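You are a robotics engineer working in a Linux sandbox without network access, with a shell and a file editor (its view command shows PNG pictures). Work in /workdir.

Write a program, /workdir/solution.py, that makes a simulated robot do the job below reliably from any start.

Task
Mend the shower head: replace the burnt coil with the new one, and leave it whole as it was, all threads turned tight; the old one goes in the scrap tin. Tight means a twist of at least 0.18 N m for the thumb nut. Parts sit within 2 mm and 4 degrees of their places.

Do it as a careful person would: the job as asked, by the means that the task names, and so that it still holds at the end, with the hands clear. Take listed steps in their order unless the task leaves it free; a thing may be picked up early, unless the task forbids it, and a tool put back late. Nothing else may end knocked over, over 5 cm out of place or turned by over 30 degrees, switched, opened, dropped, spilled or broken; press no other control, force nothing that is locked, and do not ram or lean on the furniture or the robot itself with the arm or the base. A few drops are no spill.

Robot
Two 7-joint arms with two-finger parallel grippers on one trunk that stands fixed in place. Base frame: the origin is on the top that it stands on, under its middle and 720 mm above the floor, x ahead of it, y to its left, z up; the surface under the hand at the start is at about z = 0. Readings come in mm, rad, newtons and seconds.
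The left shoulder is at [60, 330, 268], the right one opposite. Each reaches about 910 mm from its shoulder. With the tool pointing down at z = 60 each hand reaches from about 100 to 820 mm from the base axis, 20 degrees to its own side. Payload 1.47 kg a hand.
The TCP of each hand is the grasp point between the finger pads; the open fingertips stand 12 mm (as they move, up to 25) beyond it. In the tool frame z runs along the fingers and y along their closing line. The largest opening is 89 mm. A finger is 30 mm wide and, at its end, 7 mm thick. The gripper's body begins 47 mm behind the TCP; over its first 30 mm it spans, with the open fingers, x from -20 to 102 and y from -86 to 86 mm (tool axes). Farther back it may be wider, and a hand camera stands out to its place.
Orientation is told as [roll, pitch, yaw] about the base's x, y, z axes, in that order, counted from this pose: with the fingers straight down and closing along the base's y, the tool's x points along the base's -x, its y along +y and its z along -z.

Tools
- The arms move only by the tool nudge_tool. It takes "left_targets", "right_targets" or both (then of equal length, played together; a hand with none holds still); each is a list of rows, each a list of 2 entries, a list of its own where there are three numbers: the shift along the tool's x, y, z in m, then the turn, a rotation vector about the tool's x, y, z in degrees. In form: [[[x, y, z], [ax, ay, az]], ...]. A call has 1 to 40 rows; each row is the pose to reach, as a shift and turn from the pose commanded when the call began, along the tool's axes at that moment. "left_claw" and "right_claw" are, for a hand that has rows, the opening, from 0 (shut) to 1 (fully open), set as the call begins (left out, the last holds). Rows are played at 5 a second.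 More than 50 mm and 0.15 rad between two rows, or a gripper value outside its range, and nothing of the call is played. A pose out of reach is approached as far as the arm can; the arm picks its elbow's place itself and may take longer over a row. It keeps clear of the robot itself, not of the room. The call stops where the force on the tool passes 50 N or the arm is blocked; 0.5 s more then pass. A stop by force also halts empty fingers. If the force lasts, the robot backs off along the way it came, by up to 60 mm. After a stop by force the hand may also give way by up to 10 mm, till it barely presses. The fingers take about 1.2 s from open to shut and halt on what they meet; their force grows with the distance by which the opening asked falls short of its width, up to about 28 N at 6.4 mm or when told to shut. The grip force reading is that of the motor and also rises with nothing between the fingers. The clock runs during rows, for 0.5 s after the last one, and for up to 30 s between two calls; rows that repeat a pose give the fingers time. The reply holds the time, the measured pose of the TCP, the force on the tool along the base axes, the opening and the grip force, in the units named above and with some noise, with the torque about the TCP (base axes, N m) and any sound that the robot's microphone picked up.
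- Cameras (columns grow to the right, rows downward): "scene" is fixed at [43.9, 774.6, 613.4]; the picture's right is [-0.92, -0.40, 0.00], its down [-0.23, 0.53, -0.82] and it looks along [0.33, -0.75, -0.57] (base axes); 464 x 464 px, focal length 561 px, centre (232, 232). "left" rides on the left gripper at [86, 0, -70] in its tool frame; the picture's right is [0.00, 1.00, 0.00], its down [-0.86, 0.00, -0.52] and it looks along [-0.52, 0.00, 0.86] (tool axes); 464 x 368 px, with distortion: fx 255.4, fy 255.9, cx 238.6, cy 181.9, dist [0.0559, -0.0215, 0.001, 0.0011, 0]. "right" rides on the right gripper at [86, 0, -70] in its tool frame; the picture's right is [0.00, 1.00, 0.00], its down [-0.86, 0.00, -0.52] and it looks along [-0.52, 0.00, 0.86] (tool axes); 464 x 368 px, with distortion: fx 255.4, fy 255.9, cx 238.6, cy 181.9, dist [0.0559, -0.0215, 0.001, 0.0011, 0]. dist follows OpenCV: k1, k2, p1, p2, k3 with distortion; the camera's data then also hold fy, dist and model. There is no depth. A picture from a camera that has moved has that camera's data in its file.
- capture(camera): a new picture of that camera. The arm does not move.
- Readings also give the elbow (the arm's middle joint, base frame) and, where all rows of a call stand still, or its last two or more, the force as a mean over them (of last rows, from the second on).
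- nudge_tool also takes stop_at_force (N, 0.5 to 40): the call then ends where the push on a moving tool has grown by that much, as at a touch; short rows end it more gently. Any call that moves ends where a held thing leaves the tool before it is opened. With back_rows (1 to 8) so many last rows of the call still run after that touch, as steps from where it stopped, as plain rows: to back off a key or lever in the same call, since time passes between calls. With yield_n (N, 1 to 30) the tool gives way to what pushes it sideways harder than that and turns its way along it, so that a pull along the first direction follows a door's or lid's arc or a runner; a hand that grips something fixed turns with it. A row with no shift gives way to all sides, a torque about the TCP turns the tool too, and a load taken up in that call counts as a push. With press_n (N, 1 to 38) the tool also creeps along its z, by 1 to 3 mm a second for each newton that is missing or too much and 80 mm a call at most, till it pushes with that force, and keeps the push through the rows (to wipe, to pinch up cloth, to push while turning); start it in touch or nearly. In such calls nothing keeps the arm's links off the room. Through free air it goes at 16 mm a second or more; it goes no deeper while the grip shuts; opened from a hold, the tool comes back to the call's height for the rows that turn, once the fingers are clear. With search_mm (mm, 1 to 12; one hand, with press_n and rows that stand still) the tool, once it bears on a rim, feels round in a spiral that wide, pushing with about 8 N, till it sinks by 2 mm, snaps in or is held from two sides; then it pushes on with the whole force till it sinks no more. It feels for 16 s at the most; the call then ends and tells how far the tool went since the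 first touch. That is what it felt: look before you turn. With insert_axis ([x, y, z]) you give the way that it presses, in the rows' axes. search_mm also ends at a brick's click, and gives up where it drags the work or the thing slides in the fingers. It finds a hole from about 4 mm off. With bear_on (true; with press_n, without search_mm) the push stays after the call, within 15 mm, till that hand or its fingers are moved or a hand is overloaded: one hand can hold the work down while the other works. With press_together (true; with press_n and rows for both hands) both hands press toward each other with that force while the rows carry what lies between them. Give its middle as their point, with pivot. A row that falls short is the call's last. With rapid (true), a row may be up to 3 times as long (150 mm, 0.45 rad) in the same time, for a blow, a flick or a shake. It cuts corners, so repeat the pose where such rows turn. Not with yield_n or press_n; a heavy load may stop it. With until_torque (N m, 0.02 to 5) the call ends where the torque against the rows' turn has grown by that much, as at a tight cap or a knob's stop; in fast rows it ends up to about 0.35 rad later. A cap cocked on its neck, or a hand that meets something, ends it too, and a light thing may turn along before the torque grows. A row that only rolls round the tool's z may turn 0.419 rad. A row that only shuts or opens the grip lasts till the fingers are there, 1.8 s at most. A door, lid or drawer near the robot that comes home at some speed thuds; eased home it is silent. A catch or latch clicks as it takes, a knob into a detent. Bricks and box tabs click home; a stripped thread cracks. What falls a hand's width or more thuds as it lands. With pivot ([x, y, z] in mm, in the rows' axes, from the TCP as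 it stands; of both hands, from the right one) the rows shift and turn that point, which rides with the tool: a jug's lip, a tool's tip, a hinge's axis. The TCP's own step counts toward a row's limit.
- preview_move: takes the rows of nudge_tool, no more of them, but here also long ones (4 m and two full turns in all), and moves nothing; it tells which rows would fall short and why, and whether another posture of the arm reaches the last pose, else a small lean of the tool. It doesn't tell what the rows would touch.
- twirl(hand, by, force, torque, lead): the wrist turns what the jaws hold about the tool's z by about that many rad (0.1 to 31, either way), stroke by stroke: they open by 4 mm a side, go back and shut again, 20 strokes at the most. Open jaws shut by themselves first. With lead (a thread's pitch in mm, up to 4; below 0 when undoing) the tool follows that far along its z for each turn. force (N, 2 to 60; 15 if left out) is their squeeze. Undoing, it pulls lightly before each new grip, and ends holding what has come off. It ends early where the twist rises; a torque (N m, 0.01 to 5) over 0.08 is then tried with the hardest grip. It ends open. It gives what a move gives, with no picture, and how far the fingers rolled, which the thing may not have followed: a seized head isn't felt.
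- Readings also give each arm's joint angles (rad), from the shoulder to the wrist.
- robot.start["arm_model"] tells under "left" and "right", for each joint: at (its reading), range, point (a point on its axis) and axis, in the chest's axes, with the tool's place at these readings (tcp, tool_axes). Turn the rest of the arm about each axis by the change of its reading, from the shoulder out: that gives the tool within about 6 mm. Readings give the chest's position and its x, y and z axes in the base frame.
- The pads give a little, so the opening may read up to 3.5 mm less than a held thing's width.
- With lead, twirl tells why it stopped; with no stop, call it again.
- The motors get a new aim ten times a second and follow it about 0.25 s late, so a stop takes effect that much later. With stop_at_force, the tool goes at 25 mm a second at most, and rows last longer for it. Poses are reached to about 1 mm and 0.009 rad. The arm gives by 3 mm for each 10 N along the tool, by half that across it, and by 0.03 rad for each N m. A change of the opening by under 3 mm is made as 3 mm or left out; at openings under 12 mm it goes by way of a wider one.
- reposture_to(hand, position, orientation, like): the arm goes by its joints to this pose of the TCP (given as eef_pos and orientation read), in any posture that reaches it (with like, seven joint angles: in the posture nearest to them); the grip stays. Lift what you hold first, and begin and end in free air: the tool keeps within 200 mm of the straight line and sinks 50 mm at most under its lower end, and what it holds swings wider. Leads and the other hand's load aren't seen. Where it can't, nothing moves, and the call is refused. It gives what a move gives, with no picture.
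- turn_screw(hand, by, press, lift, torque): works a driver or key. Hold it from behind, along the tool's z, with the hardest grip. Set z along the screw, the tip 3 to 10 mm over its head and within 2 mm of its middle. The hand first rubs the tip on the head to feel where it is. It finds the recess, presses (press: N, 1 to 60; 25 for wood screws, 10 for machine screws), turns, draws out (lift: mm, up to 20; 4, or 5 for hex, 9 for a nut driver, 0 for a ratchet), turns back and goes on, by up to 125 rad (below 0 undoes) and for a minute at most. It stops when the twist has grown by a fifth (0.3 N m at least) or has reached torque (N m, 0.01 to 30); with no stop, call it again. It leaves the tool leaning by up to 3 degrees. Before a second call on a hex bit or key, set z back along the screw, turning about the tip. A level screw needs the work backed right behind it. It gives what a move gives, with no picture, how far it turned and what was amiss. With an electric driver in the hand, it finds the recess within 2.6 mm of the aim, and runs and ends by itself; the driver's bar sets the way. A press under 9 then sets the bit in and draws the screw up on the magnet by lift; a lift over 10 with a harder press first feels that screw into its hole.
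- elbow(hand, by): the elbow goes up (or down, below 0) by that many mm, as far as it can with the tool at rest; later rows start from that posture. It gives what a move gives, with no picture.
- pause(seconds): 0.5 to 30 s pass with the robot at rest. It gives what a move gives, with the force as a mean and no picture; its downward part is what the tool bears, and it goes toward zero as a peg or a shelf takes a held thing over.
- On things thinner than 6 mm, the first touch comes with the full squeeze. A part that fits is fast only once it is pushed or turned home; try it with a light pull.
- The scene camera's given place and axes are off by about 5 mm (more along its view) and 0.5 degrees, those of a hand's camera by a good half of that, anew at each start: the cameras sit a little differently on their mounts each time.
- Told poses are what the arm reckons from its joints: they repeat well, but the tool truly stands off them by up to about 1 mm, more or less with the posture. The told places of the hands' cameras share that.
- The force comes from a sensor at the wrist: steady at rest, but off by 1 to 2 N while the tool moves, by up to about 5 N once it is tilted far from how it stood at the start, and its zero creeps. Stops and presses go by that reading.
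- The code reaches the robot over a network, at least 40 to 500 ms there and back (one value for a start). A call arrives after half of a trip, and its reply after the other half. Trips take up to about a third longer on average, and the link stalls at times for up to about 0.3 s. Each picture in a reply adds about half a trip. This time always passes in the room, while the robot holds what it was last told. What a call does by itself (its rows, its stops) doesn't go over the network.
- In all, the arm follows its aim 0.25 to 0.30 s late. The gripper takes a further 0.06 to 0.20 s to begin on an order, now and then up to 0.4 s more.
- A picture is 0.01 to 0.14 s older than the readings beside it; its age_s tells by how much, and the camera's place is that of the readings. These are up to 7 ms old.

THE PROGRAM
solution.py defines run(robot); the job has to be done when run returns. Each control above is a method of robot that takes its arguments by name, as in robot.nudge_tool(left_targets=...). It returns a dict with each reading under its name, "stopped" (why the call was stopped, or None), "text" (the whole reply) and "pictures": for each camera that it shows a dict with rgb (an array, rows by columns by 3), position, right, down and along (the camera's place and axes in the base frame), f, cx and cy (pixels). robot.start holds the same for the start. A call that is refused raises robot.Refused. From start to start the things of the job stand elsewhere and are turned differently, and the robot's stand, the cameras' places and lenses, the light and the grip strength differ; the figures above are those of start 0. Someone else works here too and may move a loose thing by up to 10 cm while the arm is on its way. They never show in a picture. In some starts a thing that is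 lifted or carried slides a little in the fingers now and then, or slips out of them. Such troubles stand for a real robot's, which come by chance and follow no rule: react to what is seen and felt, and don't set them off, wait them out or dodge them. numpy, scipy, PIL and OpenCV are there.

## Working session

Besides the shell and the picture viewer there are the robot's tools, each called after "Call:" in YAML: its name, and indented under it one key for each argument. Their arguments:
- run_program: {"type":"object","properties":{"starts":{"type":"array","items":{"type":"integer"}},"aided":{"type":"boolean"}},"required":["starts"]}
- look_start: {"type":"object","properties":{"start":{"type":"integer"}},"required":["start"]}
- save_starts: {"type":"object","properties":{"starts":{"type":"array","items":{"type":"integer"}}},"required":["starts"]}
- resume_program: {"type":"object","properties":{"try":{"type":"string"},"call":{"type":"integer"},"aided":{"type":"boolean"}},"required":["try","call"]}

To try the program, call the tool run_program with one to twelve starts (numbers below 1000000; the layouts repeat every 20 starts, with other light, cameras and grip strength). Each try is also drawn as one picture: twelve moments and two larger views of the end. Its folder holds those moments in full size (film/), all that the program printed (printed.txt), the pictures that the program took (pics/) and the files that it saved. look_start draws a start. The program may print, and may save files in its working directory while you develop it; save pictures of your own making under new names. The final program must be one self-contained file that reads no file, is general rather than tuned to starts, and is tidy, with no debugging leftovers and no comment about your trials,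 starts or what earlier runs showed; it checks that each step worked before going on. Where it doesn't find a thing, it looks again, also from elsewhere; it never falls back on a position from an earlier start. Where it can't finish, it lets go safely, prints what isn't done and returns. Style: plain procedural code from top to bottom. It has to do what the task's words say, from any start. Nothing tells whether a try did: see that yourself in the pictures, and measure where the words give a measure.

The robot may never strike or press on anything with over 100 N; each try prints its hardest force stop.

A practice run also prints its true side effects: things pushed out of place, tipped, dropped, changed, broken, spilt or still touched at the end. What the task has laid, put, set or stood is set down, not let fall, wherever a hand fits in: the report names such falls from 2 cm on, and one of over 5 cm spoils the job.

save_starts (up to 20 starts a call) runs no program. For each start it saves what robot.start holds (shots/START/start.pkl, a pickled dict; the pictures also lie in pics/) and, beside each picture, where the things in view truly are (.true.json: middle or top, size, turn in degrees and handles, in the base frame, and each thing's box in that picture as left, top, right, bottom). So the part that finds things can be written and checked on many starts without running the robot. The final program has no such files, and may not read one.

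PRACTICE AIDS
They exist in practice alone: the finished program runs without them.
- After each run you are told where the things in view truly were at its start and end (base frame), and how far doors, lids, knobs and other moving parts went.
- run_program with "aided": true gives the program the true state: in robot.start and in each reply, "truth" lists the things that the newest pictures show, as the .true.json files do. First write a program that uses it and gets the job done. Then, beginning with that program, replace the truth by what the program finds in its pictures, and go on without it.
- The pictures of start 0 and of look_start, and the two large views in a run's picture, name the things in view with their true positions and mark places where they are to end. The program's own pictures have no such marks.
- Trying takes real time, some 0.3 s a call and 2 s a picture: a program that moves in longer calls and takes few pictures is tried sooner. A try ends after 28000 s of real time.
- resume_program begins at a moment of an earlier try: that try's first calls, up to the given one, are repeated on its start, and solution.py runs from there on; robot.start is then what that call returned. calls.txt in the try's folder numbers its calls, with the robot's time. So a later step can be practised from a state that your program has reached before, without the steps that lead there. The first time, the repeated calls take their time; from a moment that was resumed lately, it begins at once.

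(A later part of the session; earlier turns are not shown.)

View /workdir/pics/m1.png

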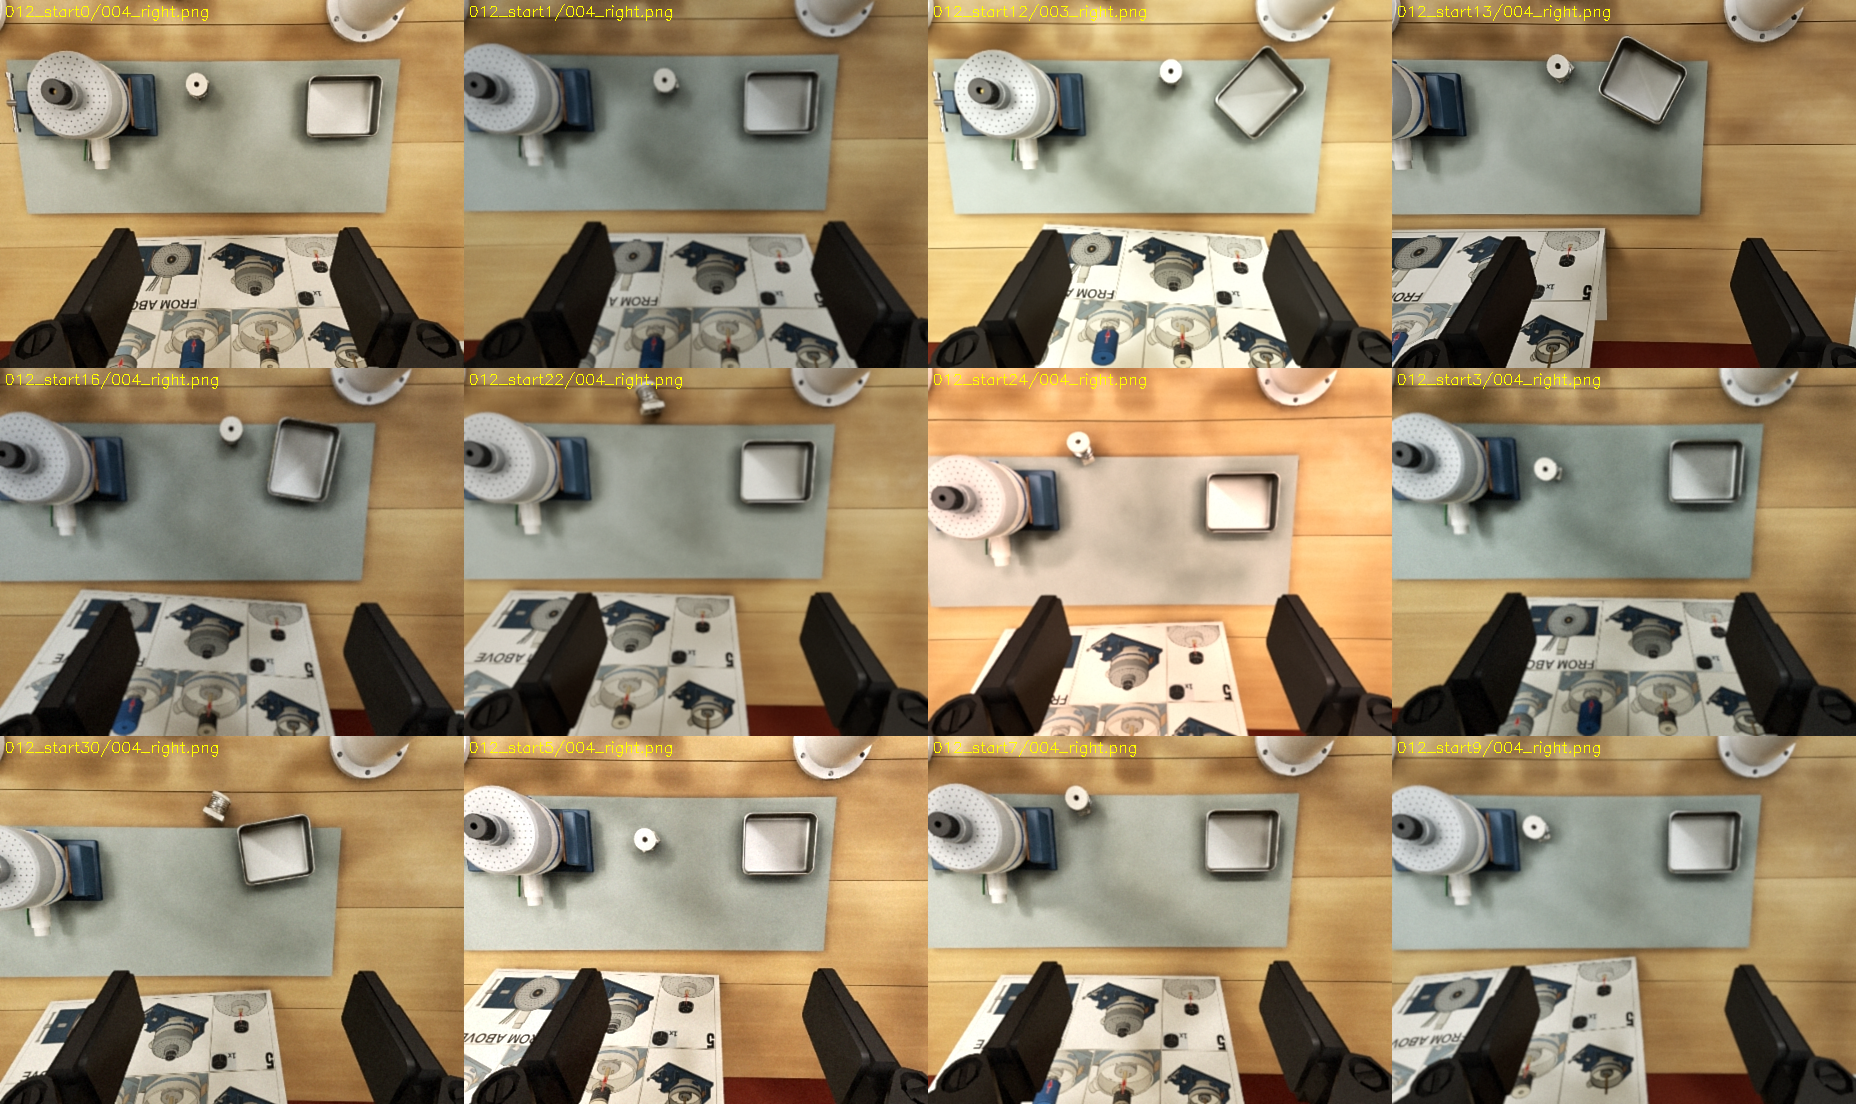

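```bash
cd /workdir && ls && ls dev runs && cat dev/d1.py && cat dev/mont.py dev/last.sh dev/tr.py
```

```text
dev
pics
runs
shots
solution.py
start0
dev:
d1.py
e1.py
e2.py
e3.py
e4.py
e5.py
e6.py
e7.py
last.sh
lib0.py
mont.py
tr.py

runs:
002_start0
003_start0
004_start0
005_start0
006_start0
007_start0
008_start0
009_start0
010_start0
011_start10
011_start17
011_start2
011_start4
012_start0
012_start1
012_start12
012_start13
012_start16
012_start22
012_start24
012_start3
012_start30
012_start5
012_start7
012_start9
import numpy as np, pickle
from scipy.spatial.transform import Rotation as Rot
R0 = np.diag([-1., 1., -1.])
S = {}
def att(yaw, pitch=0.):
    return Rot.from_euler('xyz', [0, pitch, yaw], degrees=True).as_matrix() @ R0
def pose(hand='right'):
    rpy = np.degrees(S[hand+'_orientation'])
    guess = -np.degrees(S[hand+'_joint angles'][6] + 2.0) if hand == 'right' else 0
    yaw = guess + (rpy[2]-guess+180) % 360 - 180
    return np.array(S[hand+'_eef_pos'], float), yaw, rpy[1], Rot.from_euler('xyz', rpy, degrees=True).as_matrix() @ R0
def rows(hand, p, yaw, pitch, n=None):
    p0, y0, t0, R = pose(hand)
    p = np.array(p, float)
    n = n or int(max(1, np.ceil(np.linalg.norm(p-p0)/42), np.ceil(np.hypot(yaw-y0, pitch-t0)/8)))
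    out = []
    for i in range(1, n+1):
        k = i/n
        out.append([(R.T@(p-p0)*k/1000).tolist(), Rot.from_matrix(R.T@att(y0+(yaw-y0)*k, t0+(pitch-t0)*k)).as_rotvec(degrees=True).tolist()])
    return out
def go(p, yaw, pitch=0., hand='right', hold=1):
    r = rows(hand, p, yaw, pitch)
    r = (r + [r[-1]]*hold)[:40]
    rep = S['robot'].nudge_tool(**{hand+'_targets': r})
    S.update(rep)
    q = pose(hand)
    ex = [l for l in rep['text'].split('\n') if not l.startswith(('left_','right_','chest','clock','right joints','left joints'))]
    if ex or np.linalg.norm(q[0]-p)>3: print('go', np.round(p), yaw, pitch, 'err', np.round(q[0]-p, 1), ex)
def snap(tag):
    rep = S['robot'].capture(camera='right')
    for t in rep['truth']:
        if 'centre' in t: S['T'][t['name']] = t
    S['log'].append(dict(tag=tag, pic=rep['pictures']['right'], truth=rep['truth'], pose=pose(), opening=S['right_opening']))
def run(robot):
    S.update(robot.start); S['robot'] = robot; S['log'] = []
    S['T'] = {t['name']: t for t in robot.start['truth'] if 'centre' in t}
    go([320, 500, 400], 0, hand='left')
    go([340, 120, 380], 0, 22); snap('survey')
    go([340, -120, 380], 0, 22); snap('survey')
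    h = np.array(S['T']['thumb nut']['centre'][:2])
    for yaw, z in ((0, 200), (-90, 190), (-180, 200), (-180, 270)):
        go([*h, z], yaw); snap('head')
    c = np.array(S['T']['new coil']['centre'][:2])
    go([*c, 220], -180); snap('coil')
    go([*c, 130], -180); snap('coil')
    go([*c, 130], -130); snap('coil')
    go([*c, 85], -130); snap('coil')
    go([*c, 200], -130)
    t = np.array(S['T']['scrap tin']['centre'][:2])
    go([*t, 200], -160); snap('tin')
    pickle.dump(S['log'], open('log.pkl', 'wb'))
import sys,cv2,numpy as np,glob
def mont(files,out,cols=2,scale=2.0,crop=None):
    ims=[]
    for f in files:
        im=cv2.imread(f)
        if crop: im=im[crop[1]:crop[3],crop[0]:crop[2]]
        im=cv2.resize(im,None,fx=scale,fy=scale,interpolation=cv2.INTER_CUBIC)
        cv2.putText(im,'/'.join(f.split('/')[-3::2]),(4,16),0,0.5,(0,255,255),1)
        ims.append(im)
    h=max(i.shape[0] for i in ims); w=max(i.shape[1] for i in ims)
    ims=[cv2.copyMakeBorder(i,0,h-i.shape[0],0,w-i.shape[1],0) for i in ims]
    while len(ims)%cols: ims.append(np.zeros_like(ims[0]))
    cv2.imwrite(out,np.vstack([np.hstack(ims[i:i+cols]) for i in range(0,len(ims),cols)]))
if __name__=='__main__':
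    out,cols,scale=sys.argv[1],int(sys.argv[2]),float(sys.argv[3])
    a=sys.argv[4:]; crop=None
    if a[0].startswith('c='): crop=[int(v) for v in a[0][2:].split(',')]; a=a[1:]
    mont(a,out,cols,scale,crop)
cd /workdir; date; R=$(ls -d runs/* | tail -1); echo $R; grep -v ^truth $R/printed.txt | cut -c1-${1:-170} | head -${2:-90}; cat $R/calls.txt | tail -1; F=($(ls $R/pics/*.png | grep -v 000_ | head -24)); python3 dev/mont.py pics/m1.png 4 1 ${F[@]}
import sys,json
for l in open(sys.argv[1]):
    if l.startswith('truth'):
        try: T=json.loads(l[6:])
        except Exception: continue
        print('  '.join(f"{t['name']} {t['centre']} y{t['yaw']} t{t['tilt']}" for t in T if 'centre' in t and t['name'] in ('new coil','burnt coil','thumb nut','spray plate','heating chamber')))
```

```bash
cd /workdir && cat dev/lib0.py; ls runs/0{03,04,05,06,07,08,09,10}_start0/pics | head -200
```

```text
import numpy as np, cv2, pickle, json
from scipy.spatial.transform import Rotation as Rot
R0 = np.diag([-1., 1., -1.])
S = {}
def take(r):
    S.setdefault('r', {}).update(r)
    return r
def pose(hand):
    r = S['r']
    return np.array(r[hand+'_eef_pos'], float), Rot.from_euler('xyz', r[hand+'_orientation']).as_matrix() @ R0
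def down(yaw=0, pitch=0, roll=0):
    return Rot.from_euler('xyz', [roll, pitch, yaw], degrees=True).as_matrix() @ R0
def rows_to(hand, p, R=None, step=40., astep=7.5, hold=0):
    p0, Ra = pose(hand)
    R = Ra if R is None else R
    d = Ra.T @ (np.array(p, float) - p0)
    w = Rot.from_matrix(Ra.T @ R).as_rotvec(degrees=True)
    n = int(max(1, np.ceil(np.linalg.norm(d)/step), np.ceil(np.linalg.norm(w)/astep)))
    rows = [[(d*i/n/1000).tolist(), (w*i/n).tolist()] for i in range(1, n+1)]
    return rows + [rows[-1]]*hold
def show(tag, hand):
    r = S['r']
    print(tag, 't', r['clock'], r[hand+'_eef_pos'], np.round(np.degrees(r[hand+'_orientation']),1), 'F', r[hand+'_ft_force'], 'T', r[hand+'_ft_torque'], 'op', r[hand+'_opening'], r[hand+'_finger_force'], 'stop', (r['stopped'] or '')[:110], 'q7', r[hand+'_joint angles'][6])
def move(hand, p, R=None, claw=None, step=40., astep=7.5, hold=0, **kw):
    rows = rows_to(hand, p, R, step, astep, hold)
    while len(rows)>40:
        step*=1.2; astep=min(8.4,astep*1.1); rows = rows_to(hand, p, R, step, astep, hold)
        if step>48: break
    a = {hand+'_targets': rows[:40]}
    if claw is not None: a[hand+'_claw'] = claw
    r = take(S['robot'].nudge_tool(**a, **kw))
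    show('move', hand)
    ex=[l for l in r['text'].split('\n') if not l.startswith(('left_','right_','chest','clock','right joints','left joints','stopped'))]
    if ex: print('    ',ex)
    return r
def grip(hand, mm):
    r = take(S['robot'].nudge_tool(**{hand+'_targets': [[[0,0,0],[0,0,0]]], hand+'_claw': mm/89.}))
    show('grip', hand)
    return r
def snap(cam, name=None):
    r = take(S['robot'].capture(camera=cam))
    if name:
        pickle.dump(r, open(name+'.pkl', 'wb'))
    if name and 'truth' in r: print('truth', json.dumps([{k:v for k,v in t.items() if k!='box'} for t in r['truth'] if 'leaflet' not in t['name'] and 'board' not in t['name'] and 'shirt' not in t['name']]))
    return r['pictures'][cam]
def begin(robot):
    S['robot'] = robot
    take(robot.start)
def rest(hand):
    take(S['robot'].pause(seconds=0.5)); show('rest',hand)
def touch(hand, p, R=None, f=3):
    move(hand, p, R, step=2, stop_at_force=f)
    rest(hand)
    return pose(hand)[0]
def brief(r):
    print([l for l in r['text'].split('\n') if not l.startswith(('left_','right_','chest'))], r['stopped'])
    show('   ','right')

def preview(hand,p,R):
    r=S['robot'].preview_move(**{hand+'_targets':rows_to(hand,p,R)[:40]})
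    print('preview',p,{k:v for k,v in r.items() if k not in ('pictures','truth')})
runs/003_start0/pics:
000_left.json
000_left.png
000_right.json
000_right.png
000_scene.json
000_scene.png
003_left.json
003_left.png
006_left.json
006_left.png
008_left.json
008_left.png
011_left.json
011_left.png
015_left.json
015_left.png
017_left.json
017_left.png
020_left.json
020_left.png
025_right.json
025_right.png
028_right.json
028_right.png
030_right.json
030_right.png

runs/004_start0/pics:
000_left.json
000_left.png
000_right.json
000_right.png
000_scene.json
000_scene.png
053_right.json
053_right.png
056_right.json
056_right.png

runs/005_start0/pics:
057_right.json
057_right.png
061_right.json
061_right.png
064_right.json
064_right.png

runs/006_start0/pics:
066_right.json
066_right.png
070_right.json
070_right.png
078_right.json
078_right.png
081_right.json
081_right.png
088_right.json
088_right.png
091_right.json
091_right.png
096_right.json
096_right.png
097_scene.json
097_scene.png
104_right.json
104_right.png
108_right.json
108_right.png
110_right.json
110_right.png
111_scene.json
111_scene.png

runs/007_start0/pics:
114_scene.json
114_scene.png
117_right.json
117_right.png
124_right.json
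124_right.png
132_right.json
132_right.png
135_right.json
135_right.png
137_right.json
137_right.png
140_right.json
140_right.png
143_right.json
143_right.png
146_right.json
146_right.png
160_right.json
160_right.png
162_right.json
162_right.png

runs/008_start0/pics:
164_right.json
164_right.png
169_right.json
169_right.png
171_right.json
171_right.png

runs/009_start0/pics:
165_right.json
165_right.png
175_scene.json
175_scene.png
181_right.json
181_right.png
182_scene.json
182_scene.png
186_right.json
186_right.png
188_right.json
188_right.png
190_right.json
190_right.png
192_right.json
192_right.png
195_right.json
195_right.png
198_right.json
198_right.png
213_right.json
213_right.png

runs/010_start0/pics:
215_right.json
215_right.png
226_right.json
226_right.png
233_right.json
233_right.png
239_right.json
239_right.png
251_right.json
251_right.png
259_right.json
259_right.png
271_right.json
271_right.png
280_right.json
280_right.png
283_right.json
283_right.png
286_right.json
286_right.png
289_right.json
289_right.png
291_right.json
291_right.png
```

```bash
cd /workdir && python3 dev/mont.py pics/m1.png 4 1 $(ls runs/012_start3/pics/*right.png | grep -v 000_) && python3 dev/mont.py pics/m2.png 4 1 runs/004_start0/pics/05*right.png runs/005_start0/pics/*right.png runs/006_start0/pics/*right.png && cat dev/e5.py | head -80
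```

```text
def run(robot):
    begin(robot)
    take(robot.pause(seconds=0.5))
    H='right'
    move(H,[225,-110,118],down(0),claw=72/89,hold=2)
    snap(H,'a')
    grip(H,0)
    rest(H)
    move(H,[225,-110,128],down(0),step=2)
    rest(H)
    move(H,[225,-110,220],down(0),step=10)
    rest(H)
    snap(H,'a')
    move(H,[370,-220,220],down(0))
    move(H,[370,-220,80],down(0),hold=2)
    touch(H,[370,-220,50],down(0))
    grip(H,72)
    move(H,[370,-220,110],down(0),hold=2)
    snap(H,'a')
    move(H,[370,-220,220],down(0))
    move(H,[225,-110,220],down(0),claw=1,hold=2)
    snap(H,'a')
    move(H,[225,-110,165],down(0),hold=2)
    snap(H,'a')
    move(H,[225,-110,165],down(-90),hold=2)
    snap(H,'a')
    move(H,[225,-110,165],down(0),claw=55/89,hold=2)
    move(H,[225,-110,108],down(0),hold=2)
    snap(H,'a')
    grip(H,0)
    rest(H)
    snap(H,'a')
    for z in (111,114,117,120,125):
        move(H,[225,-110,z],down(0),step=1)
        rest(H)
    move(H,[225,-110,200],down(0),step=10)
    rest(H)
    snap(H,'a')
    move(H,[225,-110,200],down(-90),hold=2)
    snap(H,'a')
```

View /workdir/pics/m1.png

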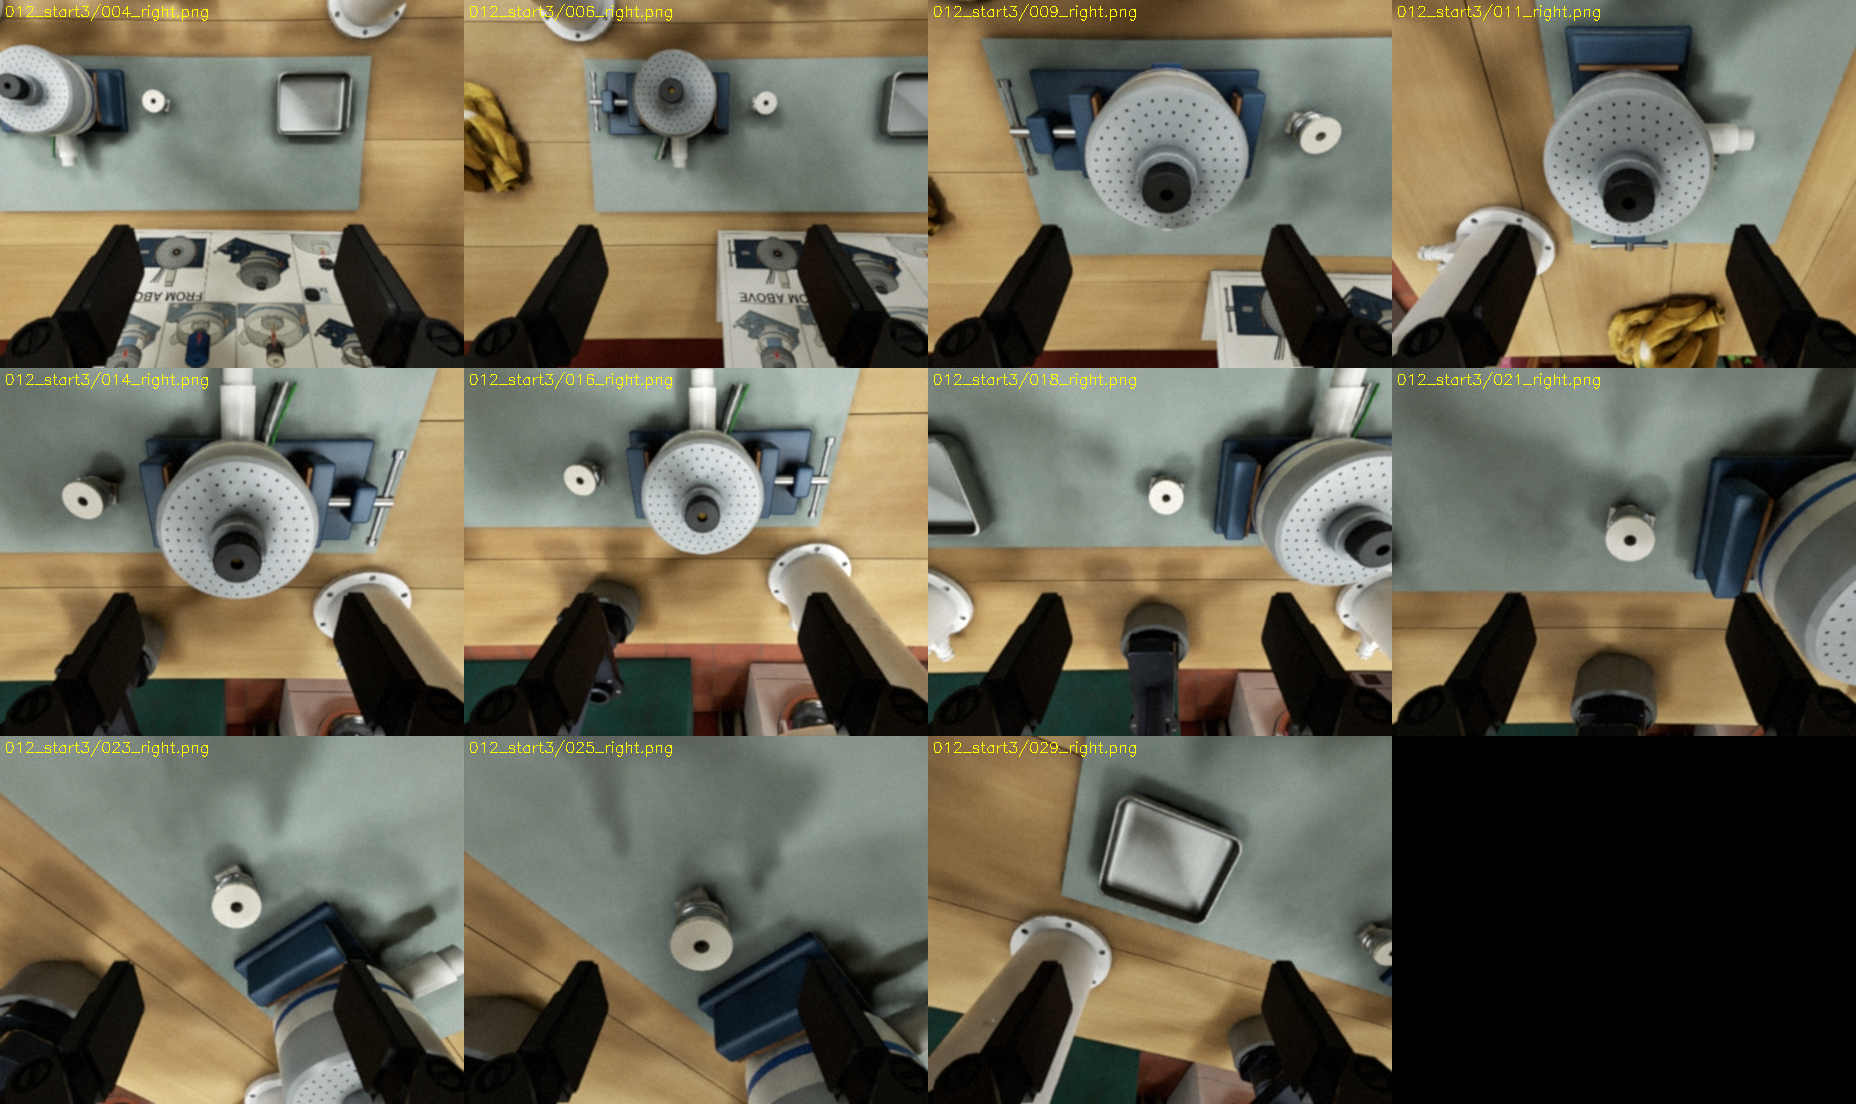

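View /workdir/pics/m2.png

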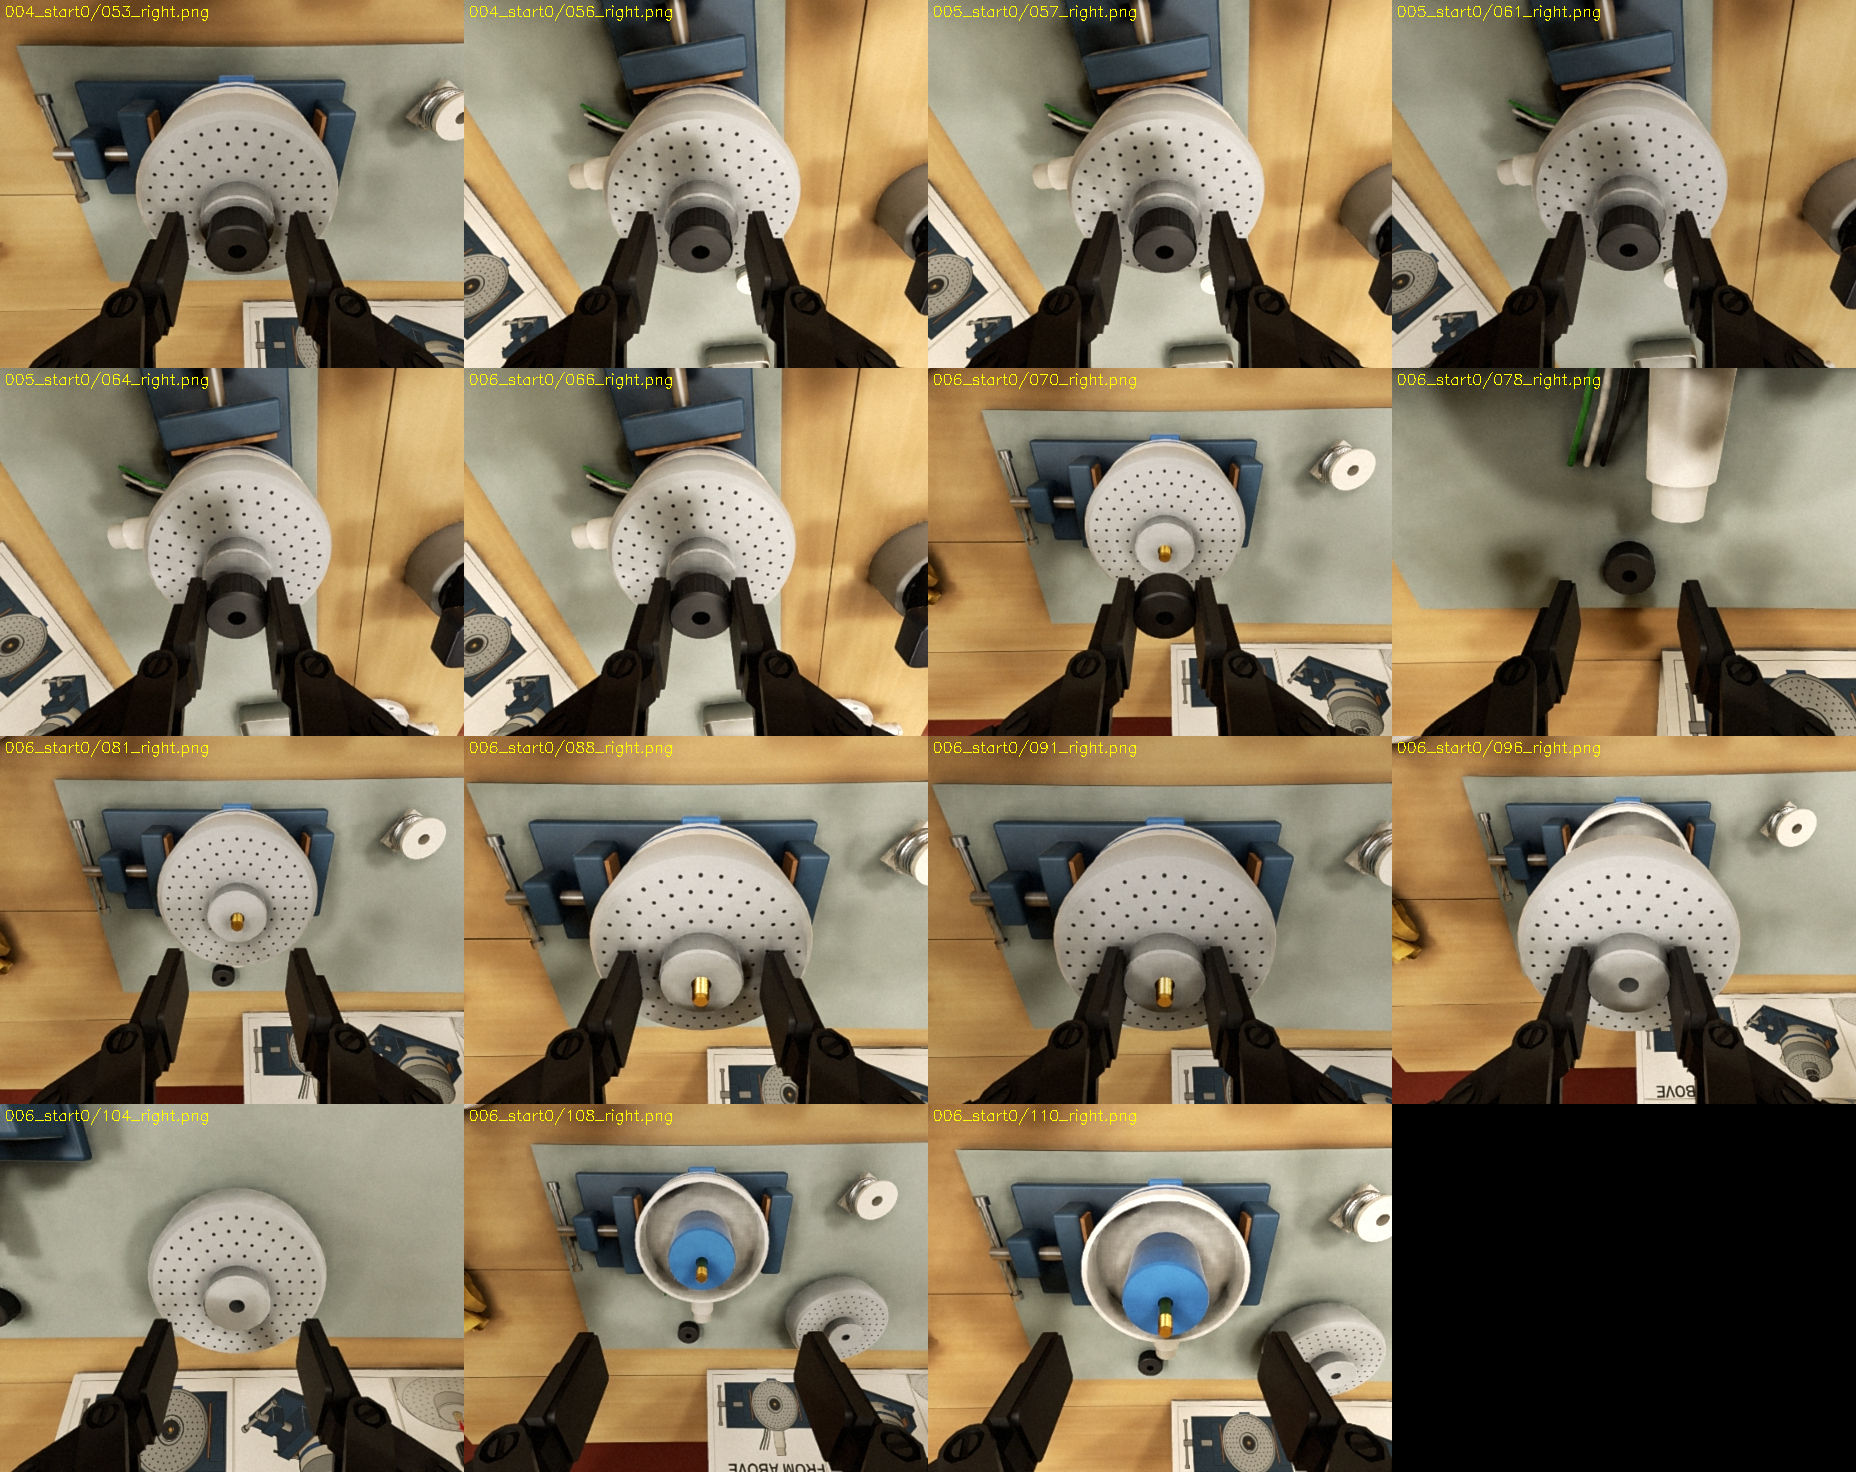

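```bash
cd /workdir && python3 dev/mont.py pics/m1.png 4 1 runs/007_start0/pics/*right.png runs/008_start0/pics/*right.png runs/009_start0/pics/*right.png | head -3; python3 dev/mont.py pics/m2.png 4 1 runs/010_start0/pics/*right.png; cat dev/e6.py dev/e7.py | head -150
```

```text
def run(robot):
    begin(robot)
    take(robot.pause(seconds=0.5))
    H='right'
    move('left',[300,520,400],down(0))
    move(H,[260,0,220],down(0))
    for yaw in (0,30,60,-180+1):
        preview(H,[230,295,200],down(yaw))
    move(H,[230,295,200],down(0),hold=2)
    move(H,[230,295,200],down(50),hold=2)
    print(S['r']['text'])
    snap('scene')
    move(H,[230,295,62],down(50),hold=2)
    touch(H,[230,295,40],down(50))
    grip(H,50)
    move(H,[230,295,130],down(50),hold=2)
    snap(H,'a')
    snap('scene')
    move(H,[260,100,160],down(0),hold=2)
    preview(H,[195,52,130],down(-122))
    move(H,[195,52,130],down(-122),hold=2)
    snap(H)
    move(H,[195,52,80],down(-122),hold=2)
    snap(H)
    move(H,[195,52,48.5],down(-122),hold=2)
    snap(H)
    grip(H,0)
    snap(H,'a')
    move(H,[195,52,200],down(-122))
    move(H,[225,-110,200],down(0),hold=2)
    snap(H,'a')
    move(H,[225,-110,183],down(0),hold=2)
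    snap(H)
    touch(H,[225,-110,160],down(0))
    for d in ([3,0],[-3,0],[0,3],[0,-3]):
        touch(H,[225+d[0],-110+d[1],160],down(0))
    move(H,[225,-110,160],down(0),hold=2)
    touch(H,[225,-110,105],down(0),f=3)
    snap(H,'a')
def wiggle(H,z):
    for d in ([3,0],[-3,0],[0,3],[0,-3]):
        move(H,[225+d[0],-110+d[1],z],down(0),step=0.5,stop_at_force=3)
    move(H,[225,-110,z],down(0),hold=2)
def run(robot):
    begin(robot)
    take(robot.pause(seconds=0.5))
    H='right'
    for i in range(9):
        take(robot.nudge_tool(right_targets=[[[0,0,0.001],[0,0,0]]]*3)); show('push',H)
    snap(H,'a')
    for i in range(3):
        take(robot.nudge_tool(right_targets=[[[0,0,-0.003],[0,0,0]]]*3)); show('pull',H)
        if S['r']['right_ft_force'][2]<3: break
    grip(H,50)
    move(H,[225,-110,220],down(0))
    snap(H,'a')
    move(H,[371,-220,220],down(0),claw=72/89)
    move(H,[371,-220,68],down(0),hold=2)
    grip(H,0)
    move(H,[371,-220,215],down(0))
    move(H,[225,-110,215],down(0),hold=2)
    snap(H,'a')
    move(H,[225,-110,152],down(0),hold=2,step=10)
    touch(H,[225,-110,138],down(0))
    wiggle(H,138)
    touch(H,[225,-110,110],down(0),f=5)
    snap(H,'a')
    grip(H,72)
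    move(H,[225,-110,220],down(0))
    move(H,[349.3,60,220],down(0),claw=60/89)
    move(H,[349.3,60,72.5],down(0),hold=2)
    grip(H,0)
    move(H,[349.3,60,215],down(0))
    move(H,[225,-110,215],down(0),hold=2)
    snap(H,'a')
    move(H,[225,-110,172],down(0),hold=2,step=10)
    touch(H,[225,-110,156],down(0))
    wiggle(H,156)
    touch(H,[225,-110,135],down(0),f=5)
    snap(H,'a')
    grip(H,60)
    move(H,[225,-110,200],down(0))
    move(H,[380,-130,200],down(0),claw=50/89)
    move(H,[380,-130,36.5],down(0),hold=2)
    grip(H,0)
    move(H,[380,-130,200],down(0))
    move(H,[225,-110,175],down(0),hold=2)
    snap(H,'a')
    touch(H,[225,-110,155],down(0),f=3)
    snap(H,'a')
    for i in range(5):
        r=take(robot.twirl(hand='right', by=31, force=25, lead=1.25, torque=0.3))
        brief(r)
        snap(H,'a')
        if r['stopped']: break
```

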